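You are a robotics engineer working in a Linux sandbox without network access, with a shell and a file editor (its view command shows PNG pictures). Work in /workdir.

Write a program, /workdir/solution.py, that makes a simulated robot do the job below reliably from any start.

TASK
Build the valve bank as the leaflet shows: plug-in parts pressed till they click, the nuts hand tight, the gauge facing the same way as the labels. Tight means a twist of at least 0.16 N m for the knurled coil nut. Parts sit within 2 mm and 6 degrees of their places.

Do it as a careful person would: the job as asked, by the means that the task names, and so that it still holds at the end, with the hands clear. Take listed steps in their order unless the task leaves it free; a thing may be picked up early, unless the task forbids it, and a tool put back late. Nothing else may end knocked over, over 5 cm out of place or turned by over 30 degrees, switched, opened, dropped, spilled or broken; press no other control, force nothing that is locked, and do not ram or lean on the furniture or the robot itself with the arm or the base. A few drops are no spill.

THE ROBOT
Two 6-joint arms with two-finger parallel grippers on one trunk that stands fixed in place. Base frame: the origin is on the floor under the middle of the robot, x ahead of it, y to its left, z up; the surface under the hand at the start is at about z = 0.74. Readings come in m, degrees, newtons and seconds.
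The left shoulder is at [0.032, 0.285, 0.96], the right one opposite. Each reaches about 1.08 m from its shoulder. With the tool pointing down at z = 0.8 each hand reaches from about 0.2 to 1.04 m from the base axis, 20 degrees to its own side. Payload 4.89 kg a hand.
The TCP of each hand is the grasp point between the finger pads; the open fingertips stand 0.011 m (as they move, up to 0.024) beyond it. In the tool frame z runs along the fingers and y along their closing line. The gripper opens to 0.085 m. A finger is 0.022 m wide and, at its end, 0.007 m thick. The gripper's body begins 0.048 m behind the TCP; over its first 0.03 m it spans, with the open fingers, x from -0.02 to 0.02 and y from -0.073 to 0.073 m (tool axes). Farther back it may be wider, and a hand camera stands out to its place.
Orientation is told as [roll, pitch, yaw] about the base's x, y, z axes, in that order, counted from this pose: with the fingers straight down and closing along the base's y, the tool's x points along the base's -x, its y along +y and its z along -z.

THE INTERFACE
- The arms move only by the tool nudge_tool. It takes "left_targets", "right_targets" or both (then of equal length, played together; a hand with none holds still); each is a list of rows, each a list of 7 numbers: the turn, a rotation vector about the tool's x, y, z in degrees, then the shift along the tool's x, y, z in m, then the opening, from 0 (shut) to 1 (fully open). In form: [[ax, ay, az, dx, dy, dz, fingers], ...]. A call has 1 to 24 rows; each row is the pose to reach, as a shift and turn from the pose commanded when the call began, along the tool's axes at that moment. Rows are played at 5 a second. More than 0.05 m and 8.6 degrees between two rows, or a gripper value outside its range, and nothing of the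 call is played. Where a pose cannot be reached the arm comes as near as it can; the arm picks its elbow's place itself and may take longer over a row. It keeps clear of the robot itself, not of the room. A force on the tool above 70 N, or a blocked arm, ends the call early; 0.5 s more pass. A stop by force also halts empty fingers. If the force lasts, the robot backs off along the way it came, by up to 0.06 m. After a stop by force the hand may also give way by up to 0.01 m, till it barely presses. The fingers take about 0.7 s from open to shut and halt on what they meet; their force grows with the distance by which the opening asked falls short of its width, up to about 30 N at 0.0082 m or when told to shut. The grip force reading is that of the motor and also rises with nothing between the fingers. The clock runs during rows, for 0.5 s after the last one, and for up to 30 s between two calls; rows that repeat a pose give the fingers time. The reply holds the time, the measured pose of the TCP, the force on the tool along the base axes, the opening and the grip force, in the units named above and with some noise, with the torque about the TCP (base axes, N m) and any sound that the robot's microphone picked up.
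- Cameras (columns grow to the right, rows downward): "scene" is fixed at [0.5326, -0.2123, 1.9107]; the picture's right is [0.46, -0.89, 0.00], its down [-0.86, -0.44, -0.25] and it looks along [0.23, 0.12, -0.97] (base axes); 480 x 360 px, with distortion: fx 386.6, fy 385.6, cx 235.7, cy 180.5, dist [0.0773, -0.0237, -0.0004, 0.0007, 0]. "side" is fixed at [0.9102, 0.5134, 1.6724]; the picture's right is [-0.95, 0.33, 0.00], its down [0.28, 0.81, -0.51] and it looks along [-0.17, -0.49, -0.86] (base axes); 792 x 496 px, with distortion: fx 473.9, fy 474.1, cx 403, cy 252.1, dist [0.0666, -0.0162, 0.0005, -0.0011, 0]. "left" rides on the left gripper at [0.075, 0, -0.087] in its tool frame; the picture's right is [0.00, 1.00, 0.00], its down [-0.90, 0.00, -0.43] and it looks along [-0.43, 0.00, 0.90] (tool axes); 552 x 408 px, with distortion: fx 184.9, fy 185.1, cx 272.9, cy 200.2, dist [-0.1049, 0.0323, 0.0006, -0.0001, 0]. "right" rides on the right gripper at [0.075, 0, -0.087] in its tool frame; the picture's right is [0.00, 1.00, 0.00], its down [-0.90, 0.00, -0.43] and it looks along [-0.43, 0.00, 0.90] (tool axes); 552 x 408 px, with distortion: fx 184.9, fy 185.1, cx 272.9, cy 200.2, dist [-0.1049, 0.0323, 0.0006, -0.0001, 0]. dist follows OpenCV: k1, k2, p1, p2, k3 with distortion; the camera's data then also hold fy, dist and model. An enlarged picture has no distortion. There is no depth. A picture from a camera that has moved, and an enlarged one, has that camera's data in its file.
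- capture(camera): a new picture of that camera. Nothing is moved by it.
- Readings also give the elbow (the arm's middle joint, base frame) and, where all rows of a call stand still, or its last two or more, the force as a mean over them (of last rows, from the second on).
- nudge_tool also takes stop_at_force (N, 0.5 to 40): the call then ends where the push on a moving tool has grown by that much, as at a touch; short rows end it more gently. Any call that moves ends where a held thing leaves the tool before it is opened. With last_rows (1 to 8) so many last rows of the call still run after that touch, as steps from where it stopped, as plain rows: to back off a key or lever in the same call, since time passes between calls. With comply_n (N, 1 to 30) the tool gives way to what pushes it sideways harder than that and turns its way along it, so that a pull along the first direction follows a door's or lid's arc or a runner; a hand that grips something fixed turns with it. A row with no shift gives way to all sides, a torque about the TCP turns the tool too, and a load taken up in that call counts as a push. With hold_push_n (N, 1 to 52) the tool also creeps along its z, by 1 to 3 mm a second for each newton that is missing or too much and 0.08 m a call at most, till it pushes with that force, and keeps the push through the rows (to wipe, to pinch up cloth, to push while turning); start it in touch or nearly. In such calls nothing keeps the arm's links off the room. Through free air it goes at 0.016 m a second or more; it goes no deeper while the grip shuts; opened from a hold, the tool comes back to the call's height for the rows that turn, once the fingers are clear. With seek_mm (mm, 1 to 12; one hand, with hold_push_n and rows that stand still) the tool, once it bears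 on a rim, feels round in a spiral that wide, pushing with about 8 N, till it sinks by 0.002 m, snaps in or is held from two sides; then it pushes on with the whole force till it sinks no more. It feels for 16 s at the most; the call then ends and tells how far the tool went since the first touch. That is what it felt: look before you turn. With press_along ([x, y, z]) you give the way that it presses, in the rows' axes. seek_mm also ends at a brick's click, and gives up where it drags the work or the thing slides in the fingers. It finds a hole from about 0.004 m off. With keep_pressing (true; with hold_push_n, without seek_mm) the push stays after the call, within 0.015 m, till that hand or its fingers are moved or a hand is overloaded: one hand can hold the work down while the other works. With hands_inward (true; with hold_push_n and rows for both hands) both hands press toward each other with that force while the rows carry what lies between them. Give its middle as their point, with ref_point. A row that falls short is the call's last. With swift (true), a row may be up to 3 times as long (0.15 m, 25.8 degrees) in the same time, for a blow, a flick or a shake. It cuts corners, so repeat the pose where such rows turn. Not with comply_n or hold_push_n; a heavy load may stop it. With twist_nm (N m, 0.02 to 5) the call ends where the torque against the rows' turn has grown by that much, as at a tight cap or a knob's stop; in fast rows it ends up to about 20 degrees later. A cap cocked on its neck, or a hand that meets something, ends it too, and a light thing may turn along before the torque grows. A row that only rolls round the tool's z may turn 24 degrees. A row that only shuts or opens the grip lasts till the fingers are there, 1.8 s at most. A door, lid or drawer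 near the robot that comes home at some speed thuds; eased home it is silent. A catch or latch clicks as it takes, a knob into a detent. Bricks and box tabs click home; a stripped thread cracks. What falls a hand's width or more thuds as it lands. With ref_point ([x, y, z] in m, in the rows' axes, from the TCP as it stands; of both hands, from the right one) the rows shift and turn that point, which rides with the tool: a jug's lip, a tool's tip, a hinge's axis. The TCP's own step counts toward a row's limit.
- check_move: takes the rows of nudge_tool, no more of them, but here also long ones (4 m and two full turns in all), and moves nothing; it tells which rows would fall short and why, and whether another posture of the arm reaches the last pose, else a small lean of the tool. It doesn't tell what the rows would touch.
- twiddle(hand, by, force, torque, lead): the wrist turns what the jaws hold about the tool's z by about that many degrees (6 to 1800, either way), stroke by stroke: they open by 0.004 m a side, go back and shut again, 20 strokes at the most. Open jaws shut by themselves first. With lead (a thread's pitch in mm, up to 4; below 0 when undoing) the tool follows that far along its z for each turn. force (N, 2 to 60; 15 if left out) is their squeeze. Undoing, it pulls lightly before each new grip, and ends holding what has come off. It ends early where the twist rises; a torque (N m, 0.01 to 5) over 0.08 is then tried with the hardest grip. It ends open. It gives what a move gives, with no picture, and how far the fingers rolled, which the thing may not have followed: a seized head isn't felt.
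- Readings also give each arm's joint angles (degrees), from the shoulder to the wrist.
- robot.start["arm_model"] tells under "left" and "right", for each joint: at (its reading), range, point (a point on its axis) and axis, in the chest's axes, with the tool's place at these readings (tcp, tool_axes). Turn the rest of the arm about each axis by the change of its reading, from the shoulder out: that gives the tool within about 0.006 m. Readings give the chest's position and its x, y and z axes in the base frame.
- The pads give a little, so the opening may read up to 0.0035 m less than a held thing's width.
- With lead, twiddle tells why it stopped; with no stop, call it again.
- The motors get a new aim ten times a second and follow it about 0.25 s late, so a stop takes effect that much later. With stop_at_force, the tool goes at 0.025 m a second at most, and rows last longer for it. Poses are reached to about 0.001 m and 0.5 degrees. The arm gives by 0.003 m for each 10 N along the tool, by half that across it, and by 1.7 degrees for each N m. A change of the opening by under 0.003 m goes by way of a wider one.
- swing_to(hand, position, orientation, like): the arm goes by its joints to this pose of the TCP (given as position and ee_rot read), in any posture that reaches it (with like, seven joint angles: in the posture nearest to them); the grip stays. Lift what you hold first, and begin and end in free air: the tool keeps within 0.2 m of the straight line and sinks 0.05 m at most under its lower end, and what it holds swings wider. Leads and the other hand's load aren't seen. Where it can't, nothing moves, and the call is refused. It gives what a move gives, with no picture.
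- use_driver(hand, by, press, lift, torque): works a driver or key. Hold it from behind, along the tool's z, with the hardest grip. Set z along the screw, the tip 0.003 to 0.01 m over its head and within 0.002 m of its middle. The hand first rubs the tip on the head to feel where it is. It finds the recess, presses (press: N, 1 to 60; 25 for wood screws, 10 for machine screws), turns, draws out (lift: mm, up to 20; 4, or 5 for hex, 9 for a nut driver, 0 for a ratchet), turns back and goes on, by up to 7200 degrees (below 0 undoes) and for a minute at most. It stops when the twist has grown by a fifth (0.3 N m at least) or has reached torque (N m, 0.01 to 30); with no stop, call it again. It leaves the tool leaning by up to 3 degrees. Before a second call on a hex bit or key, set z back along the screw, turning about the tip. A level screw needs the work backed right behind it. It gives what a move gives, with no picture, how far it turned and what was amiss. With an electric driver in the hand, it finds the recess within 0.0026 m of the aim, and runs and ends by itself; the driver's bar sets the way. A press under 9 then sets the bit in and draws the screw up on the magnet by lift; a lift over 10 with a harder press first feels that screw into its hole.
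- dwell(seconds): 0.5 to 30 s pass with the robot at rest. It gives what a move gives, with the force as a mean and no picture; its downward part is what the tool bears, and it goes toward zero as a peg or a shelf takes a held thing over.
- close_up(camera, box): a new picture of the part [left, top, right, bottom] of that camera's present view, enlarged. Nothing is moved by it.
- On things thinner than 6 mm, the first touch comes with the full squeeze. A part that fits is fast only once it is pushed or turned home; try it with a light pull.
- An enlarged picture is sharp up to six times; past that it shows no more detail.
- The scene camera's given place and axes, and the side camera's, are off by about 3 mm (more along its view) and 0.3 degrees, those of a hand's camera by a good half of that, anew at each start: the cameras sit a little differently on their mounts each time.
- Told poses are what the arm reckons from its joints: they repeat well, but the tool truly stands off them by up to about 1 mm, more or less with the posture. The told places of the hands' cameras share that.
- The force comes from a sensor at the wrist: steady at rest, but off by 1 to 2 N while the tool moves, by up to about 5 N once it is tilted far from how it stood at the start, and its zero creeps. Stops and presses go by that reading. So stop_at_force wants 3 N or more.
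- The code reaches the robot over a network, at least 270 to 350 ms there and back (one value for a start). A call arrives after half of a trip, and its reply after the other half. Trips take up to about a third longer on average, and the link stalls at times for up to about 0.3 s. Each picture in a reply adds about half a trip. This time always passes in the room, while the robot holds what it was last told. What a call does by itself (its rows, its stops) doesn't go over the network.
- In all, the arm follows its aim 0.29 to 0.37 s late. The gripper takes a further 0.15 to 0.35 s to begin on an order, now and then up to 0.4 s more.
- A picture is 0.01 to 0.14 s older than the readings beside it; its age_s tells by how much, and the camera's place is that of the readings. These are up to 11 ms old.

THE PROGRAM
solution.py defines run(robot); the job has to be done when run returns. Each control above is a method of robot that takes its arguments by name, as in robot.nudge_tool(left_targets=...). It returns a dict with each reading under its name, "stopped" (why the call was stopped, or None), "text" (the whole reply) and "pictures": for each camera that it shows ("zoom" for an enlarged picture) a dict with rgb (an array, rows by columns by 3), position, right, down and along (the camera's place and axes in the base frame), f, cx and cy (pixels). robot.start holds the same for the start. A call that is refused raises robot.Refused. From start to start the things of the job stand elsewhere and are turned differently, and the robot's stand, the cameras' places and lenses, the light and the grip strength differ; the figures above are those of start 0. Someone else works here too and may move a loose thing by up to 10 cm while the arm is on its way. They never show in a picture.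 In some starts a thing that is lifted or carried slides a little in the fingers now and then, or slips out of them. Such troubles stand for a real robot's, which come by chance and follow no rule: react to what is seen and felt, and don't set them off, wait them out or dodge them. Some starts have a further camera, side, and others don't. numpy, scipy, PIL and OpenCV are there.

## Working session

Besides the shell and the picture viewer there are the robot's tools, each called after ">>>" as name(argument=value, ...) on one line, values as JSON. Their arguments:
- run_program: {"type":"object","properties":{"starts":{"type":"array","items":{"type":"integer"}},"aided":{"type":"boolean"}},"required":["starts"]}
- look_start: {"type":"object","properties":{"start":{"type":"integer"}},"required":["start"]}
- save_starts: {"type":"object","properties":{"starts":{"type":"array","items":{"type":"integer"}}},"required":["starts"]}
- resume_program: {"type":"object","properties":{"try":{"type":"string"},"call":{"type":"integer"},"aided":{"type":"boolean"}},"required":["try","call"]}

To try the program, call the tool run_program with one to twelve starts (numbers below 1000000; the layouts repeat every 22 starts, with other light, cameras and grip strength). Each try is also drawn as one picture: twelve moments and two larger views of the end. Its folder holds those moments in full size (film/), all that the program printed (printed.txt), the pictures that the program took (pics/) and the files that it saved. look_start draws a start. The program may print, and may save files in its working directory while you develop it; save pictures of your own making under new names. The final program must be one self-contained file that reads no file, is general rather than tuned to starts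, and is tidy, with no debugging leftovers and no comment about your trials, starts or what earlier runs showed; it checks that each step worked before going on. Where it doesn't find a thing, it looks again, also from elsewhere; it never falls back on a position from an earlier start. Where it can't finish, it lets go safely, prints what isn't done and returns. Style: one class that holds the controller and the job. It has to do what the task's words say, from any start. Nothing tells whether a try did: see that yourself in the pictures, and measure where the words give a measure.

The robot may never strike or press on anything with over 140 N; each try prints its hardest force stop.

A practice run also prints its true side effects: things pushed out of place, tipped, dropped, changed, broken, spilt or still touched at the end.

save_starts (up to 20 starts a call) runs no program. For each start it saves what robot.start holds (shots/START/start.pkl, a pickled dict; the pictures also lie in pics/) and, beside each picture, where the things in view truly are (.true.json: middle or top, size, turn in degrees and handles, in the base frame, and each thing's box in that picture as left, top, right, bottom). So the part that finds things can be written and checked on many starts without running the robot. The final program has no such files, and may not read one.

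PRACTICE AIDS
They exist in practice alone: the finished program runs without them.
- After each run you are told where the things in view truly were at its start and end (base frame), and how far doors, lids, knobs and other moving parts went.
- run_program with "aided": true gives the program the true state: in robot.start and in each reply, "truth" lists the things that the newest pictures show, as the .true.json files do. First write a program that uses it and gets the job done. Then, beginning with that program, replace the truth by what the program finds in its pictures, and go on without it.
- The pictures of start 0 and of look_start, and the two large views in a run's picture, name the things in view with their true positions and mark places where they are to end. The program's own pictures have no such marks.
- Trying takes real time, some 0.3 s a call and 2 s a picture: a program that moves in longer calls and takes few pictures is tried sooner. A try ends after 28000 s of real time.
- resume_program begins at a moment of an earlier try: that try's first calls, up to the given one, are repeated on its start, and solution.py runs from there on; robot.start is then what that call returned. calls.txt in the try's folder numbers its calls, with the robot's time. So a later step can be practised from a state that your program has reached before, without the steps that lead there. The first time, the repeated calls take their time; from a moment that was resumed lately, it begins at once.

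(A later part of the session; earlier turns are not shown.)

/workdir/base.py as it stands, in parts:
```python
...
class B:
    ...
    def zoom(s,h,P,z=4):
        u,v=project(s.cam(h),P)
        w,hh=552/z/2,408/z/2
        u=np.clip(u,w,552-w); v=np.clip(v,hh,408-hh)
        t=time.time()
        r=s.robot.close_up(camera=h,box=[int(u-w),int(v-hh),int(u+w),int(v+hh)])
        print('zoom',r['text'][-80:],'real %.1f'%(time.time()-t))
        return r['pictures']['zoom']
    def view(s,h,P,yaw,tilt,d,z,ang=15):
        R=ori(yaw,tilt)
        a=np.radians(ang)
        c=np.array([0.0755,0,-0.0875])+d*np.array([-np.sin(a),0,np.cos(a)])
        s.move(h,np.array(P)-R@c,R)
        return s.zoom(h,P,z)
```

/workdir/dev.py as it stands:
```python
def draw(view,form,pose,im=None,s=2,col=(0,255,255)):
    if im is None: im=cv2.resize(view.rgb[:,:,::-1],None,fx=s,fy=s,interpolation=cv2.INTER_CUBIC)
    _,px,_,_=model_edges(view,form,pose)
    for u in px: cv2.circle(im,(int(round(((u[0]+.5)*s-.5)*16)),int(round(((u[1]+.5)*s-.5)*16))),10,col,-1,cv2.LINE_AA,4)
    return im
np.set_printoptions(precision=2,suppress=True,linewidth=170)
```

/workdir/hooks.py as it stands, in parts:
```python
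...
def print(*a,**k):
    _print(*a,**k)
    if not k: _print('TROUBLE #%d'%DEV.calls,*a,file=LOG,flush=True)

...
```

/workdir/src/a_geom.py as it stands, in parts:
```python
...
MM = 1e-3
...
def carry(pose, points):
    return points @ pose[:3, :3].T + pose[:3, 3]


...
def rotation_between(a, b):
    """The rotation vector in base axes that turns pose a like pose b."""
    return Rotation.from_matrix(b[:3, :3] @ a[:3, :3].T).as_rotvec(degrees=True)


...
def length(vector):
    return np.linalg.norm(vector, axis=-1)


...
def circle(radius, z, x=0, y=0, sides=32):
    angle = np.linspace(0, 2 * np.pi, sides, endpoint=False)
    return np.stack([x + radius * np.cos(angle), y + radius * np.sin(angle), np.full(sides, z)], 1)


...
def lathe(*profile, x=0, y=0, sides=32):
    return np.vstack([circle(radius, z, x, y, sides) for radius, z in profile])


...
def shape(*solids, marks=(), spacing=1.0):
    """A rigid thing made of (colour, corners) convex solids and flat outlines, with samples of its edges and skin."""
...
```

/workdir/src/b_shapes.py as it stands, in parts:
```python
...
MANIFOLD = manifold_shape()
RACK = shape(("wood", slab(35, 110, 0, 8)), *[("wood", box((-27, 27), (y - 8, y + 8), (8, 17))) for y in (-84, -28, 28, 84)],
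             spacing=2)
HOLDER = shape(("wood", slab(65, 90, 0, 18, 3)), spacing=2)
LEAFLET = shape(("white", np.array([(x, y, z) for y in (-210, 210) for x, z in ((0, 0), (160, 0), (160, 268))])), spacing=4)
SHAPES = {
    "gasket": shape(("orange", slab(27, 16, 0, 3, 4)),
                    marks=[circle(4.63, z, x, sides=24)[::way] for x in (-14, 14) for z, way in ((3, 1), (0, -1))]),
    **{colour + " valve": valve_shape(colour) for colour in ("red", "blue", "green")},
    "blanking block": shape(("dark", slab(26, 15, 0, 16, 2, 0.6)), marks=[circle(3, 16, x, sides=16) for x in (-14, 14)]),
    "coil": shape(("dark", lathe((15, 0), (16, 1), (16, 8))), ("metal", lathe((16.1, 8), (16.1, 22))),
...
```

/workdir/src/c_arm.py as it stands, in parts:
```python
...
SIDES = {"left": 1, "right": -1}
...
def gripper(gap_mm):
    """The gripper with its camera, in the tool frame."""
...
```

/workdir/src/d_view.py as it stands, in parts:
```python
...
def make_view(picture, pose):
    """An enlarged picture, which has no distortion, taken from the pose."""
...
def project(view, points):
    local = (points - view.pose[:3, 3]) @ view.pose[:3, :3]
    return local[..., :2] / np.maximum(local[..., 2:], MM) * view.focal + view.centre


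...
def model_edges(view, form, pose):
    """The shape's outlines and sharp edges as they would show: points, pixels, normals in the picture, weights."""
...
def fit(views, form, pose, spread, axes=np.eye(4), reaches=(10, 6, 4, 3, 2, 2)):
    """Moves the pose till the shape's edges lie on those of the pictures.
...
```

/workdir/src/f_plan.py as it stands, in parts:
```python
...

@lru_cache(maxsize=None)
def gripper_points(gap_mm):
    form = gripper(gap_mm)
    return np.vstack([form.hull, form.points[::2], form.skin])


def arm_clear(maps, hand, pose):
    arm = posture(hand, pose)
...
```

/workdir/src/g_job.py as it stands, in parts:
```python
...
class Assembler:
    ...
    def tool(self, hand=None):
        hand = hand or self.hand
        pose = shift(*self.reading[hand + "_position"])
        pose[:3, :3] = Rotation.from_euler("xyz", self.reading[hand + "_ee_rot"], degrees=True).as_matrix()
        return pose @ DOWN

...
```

View /workdir/runs/016_start12/film.png

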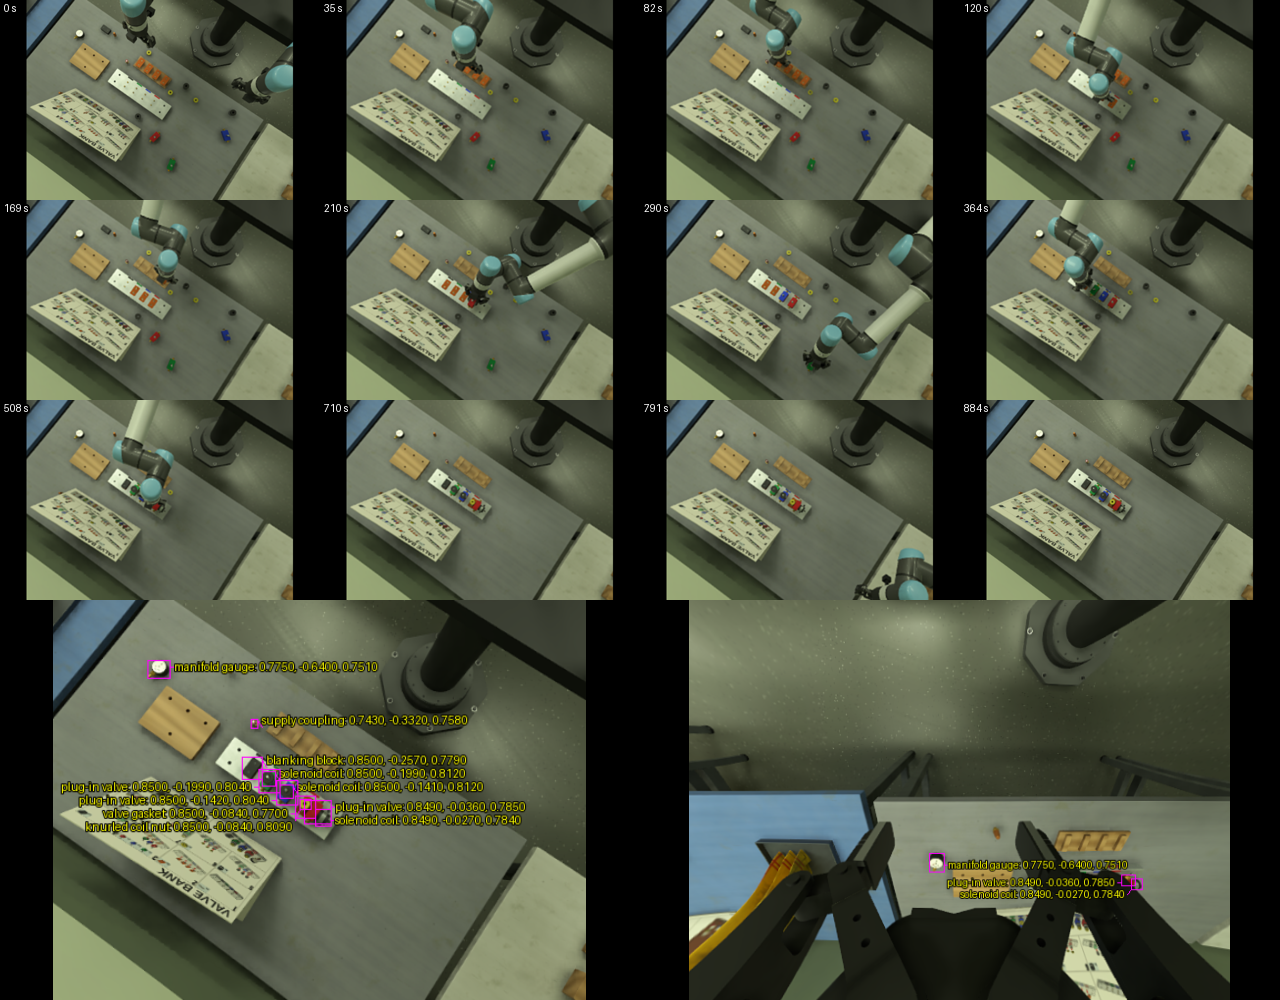

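```bash
cd /workdir && sed -n '160,177p;290,300p;353,395p' runs/016_start12/log.txt | cut -c1-190; grep -n "pop" runs/016_*/log.txt | cut -c1-200
```

```text
  #118 213s move<enter<install l [842.5 -83.2 815.1] [  0.1 -27.8  -0.4] F [-2.4  1.4 -0.9] Tz -0.06 gap 30.1 22.0  
  #119 215s move<lower<feel_down l [843.  -83.4 810.2] [ -0.2 -27.7   0.2] F [-1.3  1.5  0.2] Tz -0.04 gap 30.1 21.5  stopped in row 7 (left hand): the force on the tool changed by as much
  #120 217s press<install<advance l [843.1 -83.6 810.2] [  0.1 -27.6   0.1] F [-1.6  0.6  2.3] Tz -0.03 gap 30.1 21.8  
  #121 218s press<install<advance l [843.  -83.4 810. ] [ -0.1 -27.6   0.2] F [ 0.3 -1.3  4.3] Tz 0.01 gap 30.1 22.0  
  #122 220s press<install<advance l [843.1 -83.5 809.8] [  0.  -27.6   0.1] F [-1.8  0.5  6. ] Tz 0.03 gap 30.1 21.6  
  #123 222s press<install<advance l [843.  -83.3 809.4] [ -0.1 -27.8   0.1] F [-0.3 -0.7  8.3] Tz -0.04 gap 30.1 21.6  
  #124 223s press<install<advance l [843.1 -83.4 808.6] [  0.1 -27.8   0.1] F [-0.9  2.2  9.4] Tz -0.05 gap 30.1 22.4  
  #125 225s press<install<advance l [843.1 -83.3 808.5] [ -0.1 -27.9   0.2] F [-0.3  0.  10.2] Tz -0.01 gap 30.1 21.8  
  #126 226s press<install<advance l [843.  -83.5 807.9] [  0.1 -27.9   0.1] F [-1.6  2.8 12.3] Tz -0.04 gap 30.1 21.5  
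  #127 228s press<install<advance l [843.  -83.3 807.4] [ -0.1 -28.    0.2] F [-1.4  0.2 14.2] Tz 0.01 gap 30.1 22.1  
  #128 229s press<install<advance l [843.1 -83.5 803.7] [  0.  -27.9   0.2] F [-0.6  2.7 11.6] Tz -0.05 gap 30.1 21.8 snap 
  #129 231s move<relieve<let_go l [843.1 -83.4 803.6] [ -0.1 -27.9   0.2] F [ 0.5 -1.   5.8] Tz -0.02 gap 30.1 22.2  
  #130 233s fingers<let_go<install l [843.1 -83.4 803.6] [ -0.1 -27.9   0.2] F [-1.9  0.8  0.3] Tz -0.04 gap 41.6 0.0  
  #131 235s rise<let_go<install l [843.1 -83.2 845.1] [  0.  -27.3   0.2] F [-1.4  1.1  0.6] Tz -0.07 gap 41.6 0.0  
    fit#132 manifold 0.98 [ 850.1 -170.3  768.2] d [ 1.  -0.2  0.2] [-0.  -0.   0.1]
    fit#132 manifold 0.98 [ 850.2 -170.3  768.2] d [0.  0.8 0.2] [-0.  -0.   0.1]
    fit#133 red valve 0.91 [850.5 -83.5 771. ] d [ 0.7 -0.2 -0.1] [0.1 0.7 0.4]
MISFIT red valve 0.7 ['snap']
    fit#231 coil 0.81 [850.1 -83.5 854.2] d [-0.2 -0.   0.2] [-0.   0.3  0. ]
    fit#232 manifold 0.98 [ 849.4 -170.   766.7] d [ 0.3  0.1 -1.3] [-0.   0.   0.1]
  #233 403s move<enter<install r [848.3 -83.1 874. ] [ 0.   0.2 15.1] F [0.5 0.5 0.1] Tz 0.02 gap 32.0 21.8  
  #234 407s move<lower<feel_down r [848.5 -83.1 830.3] [ 0.   0.2 14.6] F [0.3 1.1 2. ] Tz 0.01 gap 32.0 21.6  
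  #235 408s fingers<let_go<install r [848.  -83.2 829.4] [ 0.   0.3 14.6] F [0.1 0.7 0.6] Tz 0.02 gap 44.5 0.1  
  #236 410s rise<let_go<install r [848.6 -83.2 874.7] [ 0.   0.2 14.6] F [0.9 1.5 0.4] Tz 0.0 gap 44.5 0.0  
    fit#237 manifold 0.97 [ 849.  -170.   766.7] d [-0.1  0.2 -1.3] [-0.   0.   0.1]
    fit#237 manifold 0.97 [ 849.  -170.   766.7] d [ 0.9 -0.8 -1.3] [-0.   0.   0.1]
    fit#238 coil 0.96 [849.1 -82.8 796.1] d [-0.3  0.1  0.5] [ 0.4 -1.4  0.2]
MISFIT coil 0.6 []
TAKE after #238 coil right [647.3 290.5 740. ] -> [ 849.2 -141.2  797. ] seat tilt 12>12 w32 slack 6.0 6.0 cost 1.23 1
TAKE after #277 nut right [701.5  96.9 740. ] -> [849.3 -83.2 835. ] seat tilt 0>0 w26 slack 6.0 6.0 cost 1.10 1
  #278 478s fingers<travel<take r [ 846.3 -201.   875.6] [  0.2 -11.9  29.8] F [-0.2  0.7  0.6] Tz -0.06 gap 37.1 0.2  
  #279 482s travel<take<advance r [701.6  97.1 811.5] [ 0.1  0.1 29.9] F [0.2 0.2 1. ] Tz 0.0 gap 37.1 0.0  
    fit#280 nut 0.70 [699.5  96.5 740.5] d [-2.  -0.4  0.5] [0. 0. 0.]
  #281 484s move<settle<take r [699.9  96.1 812.8] [ 0.1  0.1 29.9] F [0.3 1.  0.5] Tz 0.0 gap 37.1 0.0  
  #282 487s move<lower<take r [699.4  96.2 767.5] [-0.4 -0.4 29.9] F [0.4 1.  1.2] Tz 0.03 gap 37.1 0.0  
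    fit#283 nut 0.81 [699.2  96.5 740.5] d [-0.3  0.  -0. ] [0.  0.  0.3]
  #284 489s fingers<take<advance r [699.5  96.2 767.7] [-0.4 -0.4 29.9] F [0.7 1.3 0.7] Tz 0.03 gap 25.9 22.1  
    fit#285 nut 0.90 [699.2  96.1 740.7] d [-0.2  0.   0.4] [-0.6  1.  -0. ]
  #286 491s rise<take<advance r [699.6  96.7 812.5] [-0.4 -0.4 29.9] F [0.7 1.  0.1] Tz -0.01 gap 25.9 21.0  
  #287 494s travel<bring<enter r [849.8 -82.8 879.6] [ 0.2 -0.3 14.9] F [1.  0.4 1.3] Tz 0.0 gap 25.9 21.9  
  #288 496s move<settle<travel r [849.7 -82.8 881.7] [ 0.2 -0.3 14.9] F [0.3 0.5 0.4] Tz -0.01 gap 25.9 21.8  
    fit#289 nut 0.91 [849.2 -82.8 854.9] d [-0.1 -0.   0.1] [-0.1  0.4  0. ]
    fit#290 manifold 0.97 [ 849.2 -170.1  766.8] d [ 0.1  0.1 -1.2] [-0.   0.   0.1]
    fit#290 manifold 0.97 [ 849.2 -170.1  766.8] d [ 1.1  1.1 -1.2] [-0.   0.   0.1]
    fit#290 manifold 0.97 [ 849.2 -170.1  766.8] d [ 1.1 -0.9 -1.2] [-0.   0.   0.1]
    fit#290 manifold 0.97 [ 849.2 -170.1  766.7] d [-0.9 -0.9 -1.3] [-0.   0.   0.1]
  #291 498s move<enter<install r [849.  -83.7 866.9] [-0.3 -0.5 14.9] F [0.2 1.9 1. ] Tz 0.0 gap 25.9 21.9  
  #292 500s move<settle<enter r [849.2 -82.2 866.6] [-0.3 -0.4 14.9] F [0.6 0.8 0.1] Tz -0.01 gap 25.9 22.0  
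  #293 501s move<settle<enter r [849.2 -83.9 866.5] [ 0.2 -0.3 15.4] F [0.6 0.8 0.7] Tz 0.0 gap 25.9 21.6  
  #294 502s move<settle<enter r [849.3 -82.2 866.2] [ 0.2 -0.3 14.9] F [0.4 0.8 0. ] Tz -0.01 gap 25.9 21.7  
  #295 504s move<lower<feel_down r [848.9 -83.4 862.3] [-0.3 -0.4 14.9] F [0.9 1.7 0.9] Tz 0.0 gap 25.9 21.5  stopped in row 5 (right hand): the force on the tool changed by as muc
  #296 505s move<lower<feel_down r [848.9 -83.3 862.3] [-0.3 -0.4 14.9] F [0.  0.9 0.4] Tz 0.0 gap 25.9 22.1  stopped in row 2 (right hand): the force on the tool changed by as muc
  #297 507s move<enter<install r [849.  -83.2 879.6] [-0.3 -0.5 14.9] F [ 0.2 -0.4  1.3] Tz 0.02 gap 25.9 22.0 pop 
    fit#298 nut 0.91 [848.6 -83.2 851.8] d [-0.2 -0.  -1.1] [-0.   0.2 -0. ]
SLIP nut [0.2 0.  1.1] [-0.   0.2  0. ]
    fit#299 manifold 0.97 [ 849.3 -170.   766.8] d [ 0.1  0.2 -1.2] [-0.   0.   0.1]
    fit#299 manifold 0.97 [ 849.3 -170.   766.8] d [ 1.1 -0.8 -1.2] [-0.   0.   0.1]
    fit#299 manifold 0.97 [ 849.3 -170.   766.8] d [-0.9  1.2 -1.2] [-0.   0.   0.1]
  #300 510s move<enter<install r [849.3 -83.4 868. ] [ 0.2 -0.3 14.9] F [0.6 1.4 0.6] Tz 0.0 gap 25.9 21.7  
  #301 512s move<lower<feel_down r [849.6 -82.7 861.1] [-0.1 -0.9 14.9] F [0.6 0.5 0.8] Tz 0.0 gap 25.9 21.8  
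  #302 515s install<advance<build r [849.7 -82.5 853.8] [ -0.3  -1.  -75. ] F [0.5 1.  1.2] Tz 0.01 gap 25.9 21.4  
  #303 517s fingers<let_go<install r [849.7 -82.5 853.9] [ -0.3  -1.  -74.9] F [0.8 1.  1.2] Tz 0.01 gap 38.1 0.0  
  #304 518s rise<let_go<install r [849.7 -82.6 898.3] [ -0.2  -1.  -74.9] F [ 0.1  1.3 -0.2] Tz -0.01 gap 38.1 0.1  
  #305 520s fingers<travel<screw_down r [849.6 -82.6 898.5] [ -0.3  -1.  -74.9] F [-0.4  1.4  0.3] Tz -0.01 gap 40.0 0.0  
  #306 526s travel<screw_down<secure r [849.3 -82.7 880.7] [-0.1  0.2 88. ] F [0.5 1.3 1.3] Tz 0.0 gap 36.0 0.1  
  #307 528s travel<screw_down<secure r [849.4 -83.3 878.8] [  0.1  -0.2 102.9] F [0.4 1.3 0.5] Tz 0.0 gap 36.0 0.1  
    fit#308 manifold 0.81 [ 849.  -170.   766.6] d [-0.1  0.2 -1.4] [-0.  -0.   0.1]
    fit#308 manifold 0.81 [ 849.  -169.9  766.5] d [ 0.9 -0.8 -1.5] [-0.  -0.   0.1]
  #309 531s move<lower<screw_down r [849.1 -82.6 854.5] [  0.    0.2 102.9] F [0.2 0.2 0.5] Tz 0.01 gap 36.0 0.0  
  #310 533s fingers<screw_down<secure r [849.1 -82.4 854.5] [  0.    0.2 102.9] F [0.4 0.7 0.8] Tz 0.01 gap 0.0 18.0  
TROUBLE #310 Step 12, nut: the nut isn't between the fingers
WITHDRAW
runs/016_start12/log.txt:376:  #297 507s move<enter<install r [849.  -83.2 879.6] [-0.3 -0.5 14.9] F [ 0.2 -0.4  1.3] Tz 0.02 gap 25.9 22.0 pop 
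runs/016_start13/log.txt:982:  #797 1648s fingers<let_go<install r [ 872.7 -318.4  801.1] [0.3 0.4 0.3] F [0.3 0.1 0.7] Tz 0.03 gap 26.9 0.0 pop 
runs/016_start13/log.txt:987:MISFIT silencer 0.4 ['snap', 'pop']
runs/016_start13/log.txt:1002:MISFIT silencer 1.5 ['snap', 'pop', 'snap']
runs/016_start13/log.txt:1026:  #828 1697s fingers<let_go<install r [ 826.1 -318.   800.8] [ 0.3 -6.3 -0.1] F [0.1 0.  0.3] Tz 0.04 gap 26.9 0.1 pop 
runs/016_start13/log.txt:1031:MISFIT silencer 0.9 ['snap', 'pop']
runs/016_start13/log.txt:1043:MISFIT silencer 1.4 ['snap', 'pop', 'snap']
```

```bash
cd /workdir && cat lib.py | head -30; cat > rp.py <<'E'
from lib import *
import pickle,glob,json
FORMS={**SHAPES,'manifold':MANIFOLD,'rack':RACK,'holder':HOLDER,'leaflet':LEAFLET}
def records(run):
    out=[]
    with open(f'/workdir/runs/{run}/fits.pkl','rb') as f:
        while True:
            try: r=Record(**pickle.load(f)); r.run=run; out.append(r)
            except EOFError: return out
def view_of(r):
    rgb=cv2.imread(f'/workdir/runs/{r.run}/pics/{r.n+1:03d}_zoom.png')[:,:,::-1]
    v=make_view(dict(rgb=rgb,f=r.focal[0],fy=r.focal[1],cx=r.centre[0],cy=r.centre[1]),r.pose)
    v.tool=r.tool; v.hand=r.hand
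    v.blockers=[(FORMS[n] if n!='gripper' else gripper(round(r.gap/MM)),p) for n,p in r.blockers]
    return v
def draw(view,form,pose,s=1.5):
    im=cv2.resize(view.rgb[:,:,::-1],None,fx=s,fy=s,interpolation=cv2.INTER_CUBIC)
    for u in model_edges(view,form,pose)[1]: cv2.circle(im,(int(round(((u[0]+.5)*s-.5)*16)),int(round(((u[1]+.5)*s-.5)*16))),10,(0,255,255),-1,cv2.LINE_AA,4)
    return im
def sheet(ims,cols,out='/workdir/v.png'):
    while len(ims)%cols: ims.append(ims[0]*0)
    cv2.imwrite(out,np.vstack([np.hstack(ims[i:i+cols]) for i in range(0,len(ims),cols)]))
def runs(pat): return [p.split('/')[-1] for p in sorted(glob.glob(f'/workdir/runs/{pat}*'))]
np.set_printoptions(precision=2,suppress=True,linewidth=200)
E
cat > a1.py <<'E'
from rp import *
for run in runs('016'):
    R=records(run); print(run)
    for h in SIDES:
        P=[r for r in R if r.name=='pads' and r.hand==h]
        t=np.array([[*r.got[:3,3]*1000,*rotation_between(np.eye(4),r.got),r.share] for r in P])
        print('  ',h,'pads',np.median(t,0),'sd',t.std(0)[:3],'gap',np.median([r.gap for r in P])*1000)
        M=[r for r in R if r.name=='manifold' and r.hand==h and r.share>.8]
        if M:
            c=np.array([r.got[:3,3]*1000 for r in M]); tr=np.array([round(c[:,0].mean()/50)*50,round(c[:,1].mean()/10)*10,768])
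            e=c-tr; et=np.array([x@r.tool[:3,:3] for x,r in zip(e,M)])
            print('      manifold',len(M),tr,'base',e.mean(0),e.std(0),'tool',et.mean(0),et.std(0))
E
python3 a1.py; ls runs/016_start12/pics | sed -n 9,14p; grep -m2 pads runs/016_start12/log.txt
```

```text
import glob,pickle,sys,time,os
for f in sorted(glob.glob('/workdir/src/[a-f]_*.py')): exec(compile(open(f).read(),f,'exec'))
exec(open('/workdir/dev.py').read())
from util import truth
def survey(i):
    out=[]
    for d in pickle.load(open(glob.glob(f'/workdir/runs/01[34]_start{i}/survey.pkl')[0],'rb')):
        v=make_view(d['pic'],d['pose']); v.tool=d['tool']; v.hand=d['hand']; v.blockers=[(gripper(85),d['tool'])]; out.append(v)
    return out
def tile(ims,cols,path='/workdir/v.png',w=None):
    ims=list(ims)
    if w: ims=[cv2.resize(i,(w,int(w*i.shape[0]/i.shape[1])),interpolation=cv2.INTER_AREA) for i in ims]
    ims=[cv2.resize(i,ims[0].shape[1::-1]) for i in ims]
    while len(ims)%cols: ims.append(ims[0]*0)
    cv2.imwrite(path,np.vstack([np.hstack(ims[i:i+cols]) for i in range(0,len(ims),cols)]))
def ortho_of(vs,z=0.74,res=0.002,get=lambda v:v.rgb):
    xs=np.arange(1.25,0.5,-res); ys=np.arange(0.62,-0.92,-res)
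    P=np.stack([*np.meshgrid(xs,ys,indexing='ij'),np.full((len(xs),len(ys)),z)],-1)
    best=np.full(P.shape[:2],9.); out=np.zeros(P.shape,np.uint8)
    for v in vs:
        px=project(v,P); ok=in_picture(v,px)&(px[...,1]<v.size[1]-45); d=np.where(ok,length((P-v.eye)[...,:2]),9)
        im=cv2.remap(get(v),px.astype(np.float32),None,cv2.INTER_LINEAR); m=d<best; out[m]=im[m]; best=np.minimum(best,d)
    return out
016_start0
   left pads [ 1.6   0.87 -1.01  0.15  0.   -0.06  0.79] sd [0.   0.   0.01] gap 85.1
      manifold 6 [ 850 -170  768] base [ 0.12 -0.46 -0.05] [0.14 0.15 0.19] tool [-0.26 -0.37  0.12] [0.17 0.12 0.21]
   right pads [-0.7  -1.18 -0.43  0.04  0.02 -0.05  0.83] sd [0.01 0.01 0.01] gap 85.1
      manifold 29 [ 850 -170  768] base [ 0.15 -0.15  0.27] [0.19 0.16 0.2 ] tool [-0.16 -0.13 -0.23] [0.2  0.16 0.23]
016_start12
   left pads [ 0.39  0.17 -0.09  0.06  0.03  0.    0.79] sd [0.01 0.01 0.01] gap 85.1
      manifold 6 [ 850 -170  768] base [ 0.17 -0.22  0.04] [0.04 0.1  0.1 ] tool [-0.16 -0.22  0.05] [0.08 0.1  0.09]
   right pads [ 0.22 -1.08  1.67  0.12  0.04 -0.07  0.84] sd [0.   0.01 0.01] gap 85.1
      manifold 23 [ 850 -170  768] base [-0.75  0.02 -1.2 ] [0.13 0.14 0.15] tool [0.56 0.29 1.18] [0.4  0.32 0.16]
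016_start13
   left pads [-1.3  -2.26  0.18  0.05  0.    0.02  0.77] sd [0.03 0.01 0.02] gap 85.0
      manifold 4 [ 850 -170  768] base [ 0.14 -0.52 -0.18] [0.09 0.07 0.08] tool [-0.23 -0.45  0.23] [0.14 0.07 0.11]
   right pads [ 0.04 -1.05 -1.06 -0.11  0.03  0.16  0.84] sd [0.01 0.   0.01] gap 85.0
      manifold 52 [ 850 -170  768] base [ 0.11 -0.14  0.58] [0.15 0.17 0.22] tool [-0.15 -0.14 -0.55] [0.19 0.14 0.25]
016_start21
   left pads [ 0.55  0.12 -2.76  0.08  0.03 -0.11  0.78] sd [0.01 0.01 0.01] gap 85.1
      manifold 5 [ 850 -170  768] base [ 0.23 -0.75  0.03] [0.13 0.38 0.4 ] tool [-0.71 -0.06  0.23] [0.29 0.13 0.52]
   right pads [ 0.85  0.28 -1.58  0.07  0.03 -0.03  0.83] sd [0.01 0.01 0.01] gap 85.1
      manifold 40 [ 850 -170  768] base [-0.68  0.51  0.01] [0.17 0.16 0.31] tool [ 0.21  0.52 -0.03] [0.44 0.47 0.36]
016_start3
   left pads [-0.14 -1.31 -1.63  0.12 -0.02 -0.03  0.79] sd [0.01 0.01 0.01] gap 85.2
      manifold 2 [ 900 -120  768] base [ 0.08 -0.24  0.39] [0.07 0.06 0.02] tool [-0.29 -0.24 -0.27] [0.04 0.06 0.06]
   right pads [-1.55  0.75  2.    0.03 -0.06  0.03  0.82] sd [0.02 0.02 0.02] gap 85.2
      manifold 33 [ 900 -120  768] base [-0.08  0.1   0.63] [0.29 0.4  0.28] tool [-0.35  0.12 -0.58] [0.28 0.32 0.28]
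016_start5
   left pads [-2.1  -0.66  1.69  0.1  -0.02 -0.05  0.79] sd [0.01 0.01 0.01] gap 85.2
      manifold 18 [ 850 -120  768] base [ 0.11 -0.41 -0.31] [0.1  0.18 0.14] tool [-0.09 -0.37  0.34] [0.2  0.15 0.13]
   right pads [-0.24  1.11  2.25  0.01  0.04  0.12  0.83] sd [0.01 0.01 0.02] gap 85.2
      manifold 34 [ 850 -120  768] base [-0.1  -0.38  0.06] [0.25 0.2  0.23] tool [ 0.01 -0.39 -0.06] [0.27 0.18 0.23]
004_zoom.json
004_zoom.png
005_zoom.json
005_zoom.png
007_zoom.json
007_zoom.png
    fit#4 pads 0.83 [ 0.4  0.2 -0.1] d [ 0.4  0.2 -0.1] [0.1 0.  0. ]
    fit#7 pads 0.81 [ 0.4  0.2 -0.1] d [ 0.4  0.2 -0.1] [ 0.1  0.  -0. ]
```

```bash
cd /workdir && cat > a2.py <<'E'
from rp import *
from collections import defaultdict
res=defaultdict(list)
for run in runs('016'):
    R=records(run)
    off={h:np.mean([r.got[2,3] for r in R if r.name=='manifold' and r.hand==h and r.share>.8])-0.768 for h in SIDES}
    last=None
    for r in R:
        if r.who[1:2]==['examine'] or r.who[:1]==['examine']:
            if r.share<0.45 or r.got[2,2]<0.99 and r.name!='gauge' : continue
            z0=0.757 if r.name=='gasket' else 0.74
            form=FORMS[r.name]
            if abs(carry(r.got,form.hull)[:,2].min()-z0)>0.003: continue
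            v=view_of(r); T,q=fit([v],form,r.got,(4,4,5,0,0,5),reaches=(6,4,3,2,2,2))
            d=length(v.eye-T[:3,3])
            res[r.name.split()[-1],d<0.14].append(((carry(T,form.hull)[:,2].min()-z0-off[r.hand])*1000,q))
for k in sorted(res):
    a=np.array(res[k]); print(k,len(a),'dz',np.median(a[:,0]).round(2),'sd',a[:,0].std().round(2),'range',a[:,0].min().round(1),a[:,0].max().round(1),'share',np.percentile(a[:,1],[0,50,100]))
E
export OMP_NUM_THREADS=1 OPENBLAS_NUM_THREADS=1; time python3 a2.py
```

```text
real	0m2.375s
user	0m2.203s
sys	0m0.124s
```

```bash
cd /workdir && python3 - <<'E'
from rp import *
from collections import Counter
print(Counter(tuple(r.who[:4]) for r in records('016_start12')))
E
```

```text
Counter({('locate', 'best_of', 'examine', 'take'): 28, ('best_of', 'seen_in_hand', 'follow_slip', 'bring'): 15, ('locate', 'best_of', 'align', 'enter'): 15, ('best_of', 'seen_in_hand', 'take', 'advance'): 14, ('locate', 'best_of', 'align', 'misfit'): 11, ('locate', 'best_of', 'misfit', 'secure'): 11, ('measure_mount', 'survey', 'run', 'run'): 10, ('locate', 'best_of', 'align', 'screw_down'): 3})
```

```bash
cd /workdir && sed -i "s/if r.who\[1:2\]==\['examine'\] or r.who\[:1\]==\['examine'\]:/if 'examine' in r.who:/" a2.py && export OMP_NUM_THREADS=1 OPENBLAS_NUM_THREADS=1; time python3 a2.py
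```

```text
[ WARN:0@1.892] global loadsave.cpp:275 findDecoder imread_('/workdir/runs/016_start0/pics/039_zoom.png'): can't open/read file: check file path/integrity
Traceback (most recent call last):
  File "/workdir/a2.py", line 14, in <module>
    v=view_of(r); T,q=fit([v],form,r.got,(4,4,5,0,0,5),reaches=(6,4,3,2,2,2))
  File "/workdir/rp.py", line 11, in view_of
    rgb=cv2.imread(f'/workdir/runs/{r.run}/pics/{r.n+1:03d}_zoom.png')[:,:,::-1]
        ~~~~~~~~~~~~~~~~~~~~~~~~~~~~~~~~~~~~~~~~~~~~~~~~~~~~~~~~~~~~~~^^^^^^^^^^
TypeError: 'NoneType' object is not subscriptable

real	0m2.116s
user	0m2.045s
sys	0m0.038s
```

```bash
cd /workdir && ls runs/016_start0/pics | grep png | tr '\n' ' ' | cut -c1-900; echo; grep -c close_up runs/016_start0/calls.txt; grep close_up runs/016_start0/calls.txt | cut -d' ' -f1 | head -40 | tr '\n' ' '; ls runs/016_start0/pics | wc -l
```

```text
000_left.png 000_right.png 000_scene.png 000_side.png 004_zoom.png 005_zoom.png 007_zoom.png 008_zoom.png 012_zoom.png 013_zoom.png 016_zoom.png 017_zoom.png 022_zoom.png 023_zoom.png 026_zoom.png 027_zoom.png 029_zoom.png 030_zoom.png 033_zoom.png 034_zoom.png 036_zoom.png 037_zoom.png 040_zoom.png 041_zoom.png 047_zoom.png 049_zoom.png 052_zoom.png 056_zoom.png 065_zoom.png 068_zoom.png 076_zoom.png 081_zoom.png 085_zoom.png 087_zoom.png 090_zoom.png 094_zoom.png 095_zoom.png 101_zoom.png 102_zoom.png 105_zoom.png 111_zoom.png 113_zoom.png 117_zoom.png 119_zoom.png 121_zoom.png 125_zoom.png 126_zoom.png 132_zoom.png 133_zoom.png 135_zoom.png 141_zoom.png 143_zoom.png 147_zoom.png 149_zoom.png 151_zoom.png 154_zoom.png 155_zoom.png 165_zoom.png 166_zoom.png 169_zoom.png 174_zoom.png 176_zoom.png 180_zoom.png 185_zoom.png 189_zoom.png 194_zoom.png 197_zoom.png 203_zoom.png 209_zoom.png 2

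172
3 4 6 7 10 11 13 14 18 19 21 22 24 25 27 28 30 31 33 34 38 40 42 45 52 54 60 64 67 69 71 75 76 81 82 84 89 91 94 96 352
```

```bash
cd /workdir && python3 - <<'E'
s=open('rp.py').read()
s=s.replace("""def view_of(r):
    rgb=cv2.imread(f'/workdir/runs/{r.run}/pics/{r.n+1:03d}_zoom.png')[:,:,::-1]""","""@lru_cache(maxsize=None)
def picmap(run):
    calls=[int(l.split()[0]) for l in open(f'/workdir/runs/{run}/calls.txt') if 'close_up' in l]
    fs=sorted(glob.glob(f'/workdir/runs/{run}/pics/*zoom.png'),key=lambda f:int(f.split('/')[-1].split('_')[0]))
    return dict(zip(calls,fs))
def view_of(r):
    rgb=cv2.imread(picmap(r.run)[r.n])[:,:,::-1]""")
open('rp.py','w').write(s)
E
export OMP_NUM_THREADS=1 OPENBLAS_NUM_THREADS=1; time python3 a2.py
```

```text
('block', np.False_) 8 dz 0.04 sd 0.15 range -0.2 0.3 share [0.94 0.98 0.99]
('block', np.True_) 7 dz 0.12 sd 0.14 range -0.1 0.4 share [0.94 0.97 0.98]
('coil', np.False_) 34 dz -0.02 sd 0.24 range -0.6 0.4 share [0.52 0.66 0.9 ]
('coil', np.True_) 6 dz 0.35 sd 0.14 range 0.1 0.6 share [0.51 0.53 0.57]
('coupling', np.False_) 12 dz -0.07 sd 0.51 range -1.2 0.5 share [0.63 0.83 0.87]
('gasket', np.False_) 27 dz 0.27 sd 0.26 range -0.4 0.7 share [0.78 0.86 0.96]
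('gasket', np.True_) 27 dz -0.09 sd 0.16 range -0.4 0.3 share [0.91 0.96 0.98]
('gauge', np.False_) 7 dz 0.48 sd 0.56 range -0.7 0.6 share [0.9  0.96 0.98]
('gauge', np.True_) 3 dz 0.58 sd 0.09 range 0.5 0.7 share [0.97 0.97 0.99]
('nut', np.False_) 25 dz 2.47 sd 0.57 range 1.3 3.4 share [0.76 0.8  0.88]
('nut', np.True_) 25 dz 1.46 sd 0.44 range 0.5 2.1 share [0.8  0.83 0.94]
('silencer', np.False_) 23 dz 0.34 sd 0.55 range -0.8 1.0 share [0.58 0.86 0.96]
('valve', np.False_) 30 dz -0.48 sd 0.29 range -1.2 -0.0 share [0.82 0.88 0.93]
('valve', np.True_) 6 dz -0.3 sd 0.09 range -0.4 -0.1 share [0.87 0.9  0.92]
real	0m14.744s
user	0m13.308s
sys	0m0.189s
```

```bash
cd /workdir && cat > a3.py <<'E'
from rp import *
ims=[]
for run,name,k in [('016_start12','nut',1),('016_start3','nut',1),('016_start21','nut',0),('016_start12','coil',1),('016_start3','coil',1),('016_start21','coil',0)]:
    r=[r for r in records(run) if r.name==name and 'examine' in r.who][k]
    v=view_of(r); v.rgb=(255*(v.rgb/255.)**0.6).astype(np.uint8)
    T,q=fit([v],FORMS[name],r.got,(4,4,5,0,0,5),reaches=(6,4,3,2,2,2))
    im=draw(v,FORMS[name],T,2); c=(project(v,carry(T,FORMS[name].middle))*2).astype(int)
    ims.append(cv2.getRectSubPix(im,(560,560),tuple(map(float,c))))
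sheet(ims,3)
E
python3 a3.py
```

```text
(no output)
```

View /workdir/v.png

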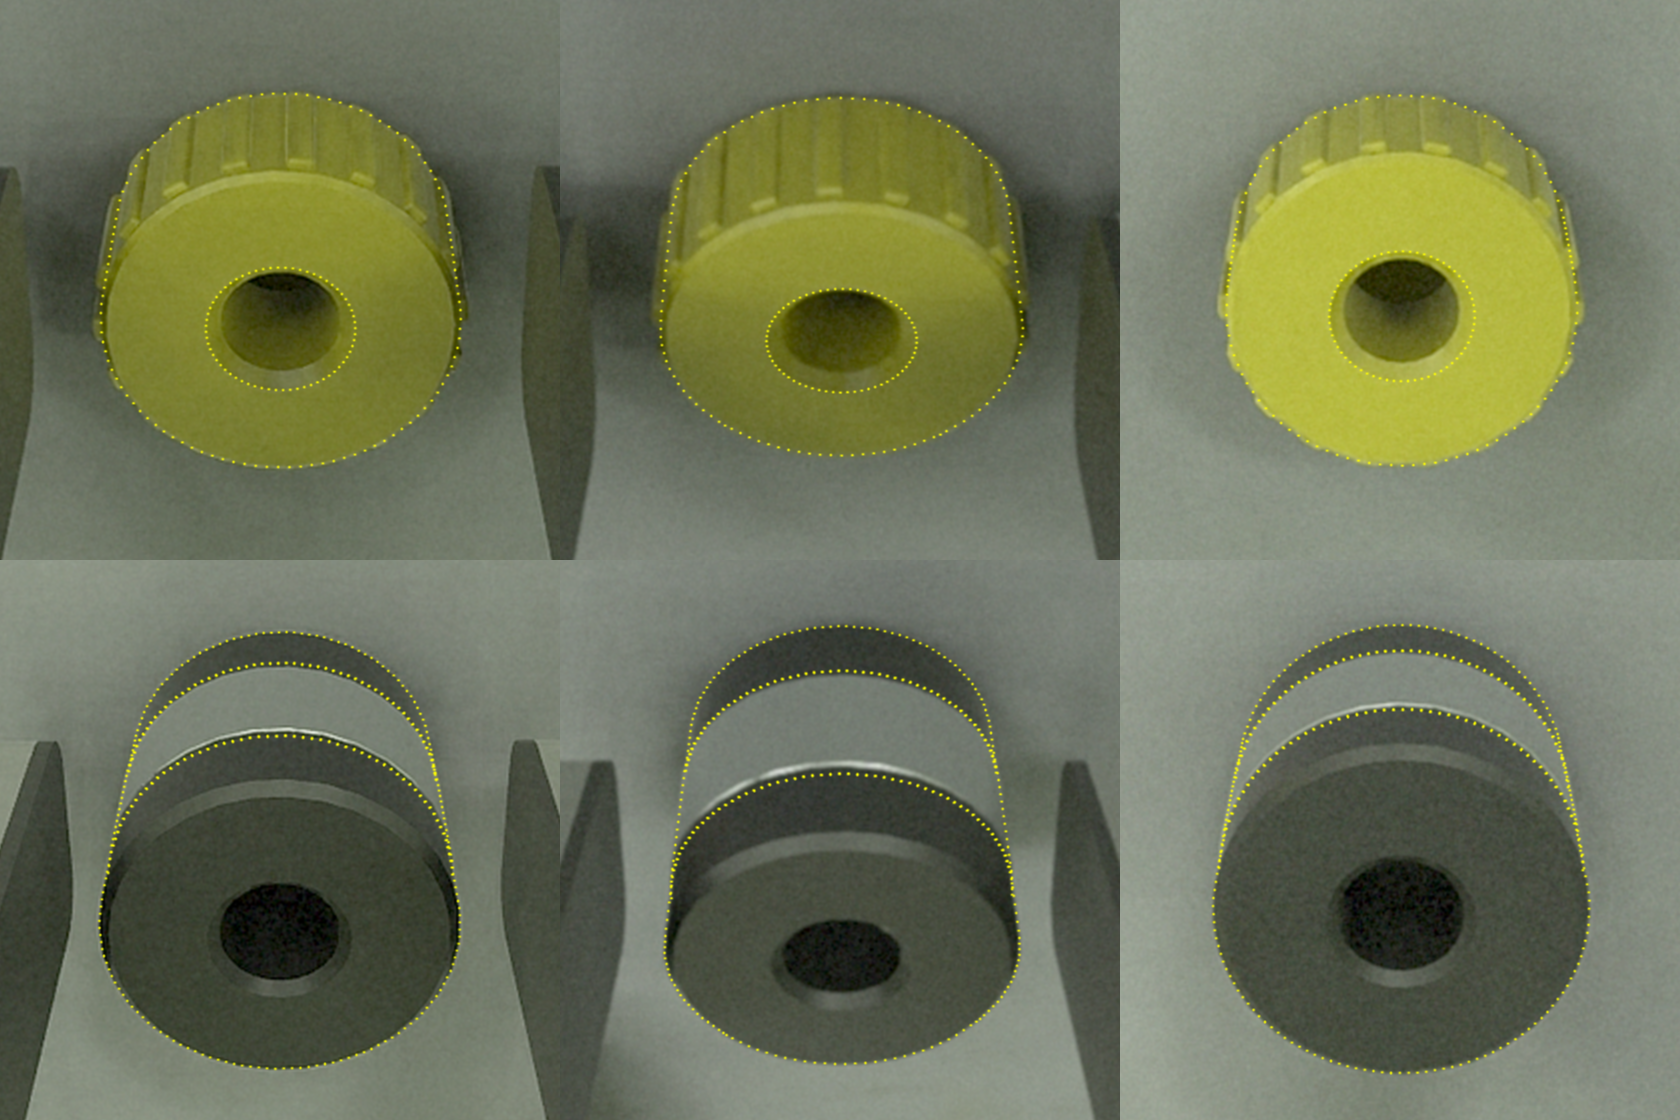

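```bash
cd /workdir && cat > a4.py <<'E'
from rp import *
import sys
def data(name,pat='016',most=24):
    out=[]
    for run in runs(pat):
        R=records(run)
        off={h:np.mean([r.got[2,3] for r in R if r.name=='manifold' and r.hand==h and r.share>.8])-0.768 for h in SIDES}
        for r in R:
            if 'examine' in r.who and r.name.endswith(name) and r.share>.45:
                z0=0.757 if name=='gasket' else 0.74
                if abs(carry(r.got,FORMS[r.name].hull)[:,2].min()-z0)<0.003 and (r.got[2,2]>.99 or name=='gauge'): out.append((r,z0+off[r.hand]))
    idx=np.unique(np.linspace(0,len(out)-1,most).astype(int))
    return [(out[i][0],view_of(out[i][0]),out[i][1]) for i in idx]
def score(D,form,label):
    a=[]
    for r,v,z in D:
        T,q=fit([v],form,r.got,(4,4,5,0,0,5),reaches=(6,4,3,2,2))
        a.append(((carry(T,form.hull)[:,2].min()-z)*1000,q))
    a=np.array(a); print(label,'dz %.2f sd %.2f share %.2f min %.2f'%(np.median(a[:,0]),a[:,0].std(),a[:,1].mean(),a[:,1].min()),flush=True)
if __name__=='__main__':
    D=data('nut')
    for R,b,m in product((13,13.15),(0.5,0.8),([circle(5.4,12)],[circle(4.4,11)],[])):
        try: score(D,shape(("yellow",lathe((R-b,0),(R,b),(R,12-b),(R-b,12))),marks=[x*[1,1,1] for x in m]),f'nut {R} {b} {m and m[0][0]}')
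        except Exception as e: print(e)
    D=data('coil')
    for (lo,hi),rb,m in product(((8.5,21.5),(9,21),(8.5,21)),(16.05,16.2),([circle(5.4,29)],[circle(6.4,30)],[])):
        score(D,shape(("dark", lathe((15, 0), (16, 1), (16, lo))), ("metal", lathe((rb, lo), (rb, hi))),("dark", lathe((16, hi), (16, 29), (15, 30))),marks=m),f'coil {lo} {hi} {rb} {m and m[0][0]}')
E
export OMP_NUM_THREADS=1 OPENBLAS_NUM_THREADS=1; time python3 a4.py
```

```text
nut 13 0.5 [ 5.4  0.  12. ] dz 0.60 sd 0.34 share 0.83 min 0.75
nut 13 0.5 [ 4.4  0.  11. ] dz 0.66 sd 0.49 share 0.85 min 0.75
nut 13 0.5 [] dz 0.66 sd 0.49 share 0.85 min 0.75
nut 13 0.8 [ 5.4  0.  12. ] dz 1.86 sd 0.47 share 0.83 min 0.76
nut 13 0.8 [ 4.4  0.  11. ] dz 2.06 sd 0.59 share 0.87 min 0.77
nut 13 0.8 [] dz 2.06 sd 0.59 share 0.87 min 0.77
nut 13.15 0.5 [ 5.4  0.  12. ] dz -0.43 sd 0.19 share 0.82 min 0.76
nut 13.15 0.5 [ 4.4  0.  11. ] dz -0.36 sd 0.24 share 0.85 min 0.80
nut 13.15 0.5 [] dz -0.36 sd 0.24 share 0.85 min 0.80
nut 13.15 0.8 [ 5.4  0.  12. ] dz 0.72 sd 0.18 share 0.84 min 0.77
nut 13.15 0.8 [ 4.4  0.  11. ] dz 0.90 sd 0.32 share 0.88 min 0.80
nut 13.15 0.8 [] dz 0.90 sd 0.32 share 0.88 min 0.80
coil 8.5 21.5 16.05 [ 5.4  0.  29. ] dz 0.16 sd 0.25 share 0.89 min 0.70
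coil 8.5 21.5 16.05 [ 6.4  0.  30. ] dz 0.18 sd 0.24 share 0.87 min 0.70
coil 8.5 21.5 16.05 [] dz 0.16 sd 0.25 share 0.89 min 0.70
coil 8.5 21.5 16.2 [ 5.4  0.  29. ] dz 0.02 sd 0.25 share 0.87 min 0.63
coil 8.5 21.5 16.2 [ 6.4  0.  30. ] dz 0.04 sd 0.24 share 0.85 min 0.67
coil 8.5 21.5 16.2 [] dz 0.02 sd 0.25 share 0.87 min 0.63
coil 9 21 16.05 [ 5.4  0.  29. ] dz 0.30 sd 0.27 share 0.94 min 0.85
coil 9 21 16.05 [ 6.4  0.  30. ] dz 0.32 sd 0.27 share 0.92 min 0.80
coil 9 21 16.05 [] dz 0.30 sd 0.27 share 0.94 min 0.85
coil 9 21 16.2 [ 5.4  0.  29. ] dz 0.11 sd 0.25 share 0.93 min 0.84
coil 9 21 16.2 [ 6.4  0.  30. ] dz 0.14 sd 0.25 share 0.91 min 0.81
coil 9 21 16.2 [] dz 0.11 sd 0.25 share 0.93 min 0.84
coil 8.5 21 16.05 [ 5.4  0.  29. ] dz 0.08 sd 0.25 share 0.95 min 0.91
coil 8.5 21 16.05 [ 6.4  0.  30. ] dz 0.10 sd 0.24 share 0.92 min 0.89
coil 8.5 21 16.05 [] dz 0.08 sd 0.25 share 0.95 min 0.91
coil 8.5 21 16.2 [ 5.4  0.  29. ] dz -0.06 sd 0.26 share 0.95 min 0.89
coil 8.5 21 16.2 [ 6.4  0.  30. ] dz -0.05 sd 0.25 share 0.92 min 0.89
coil 8.5 21 16.2 [] dz -0.06 sd 0.26 share 0.95 min 0.89
real	0m18.273s
user	0m18.083s
sys	0m0.176s
```

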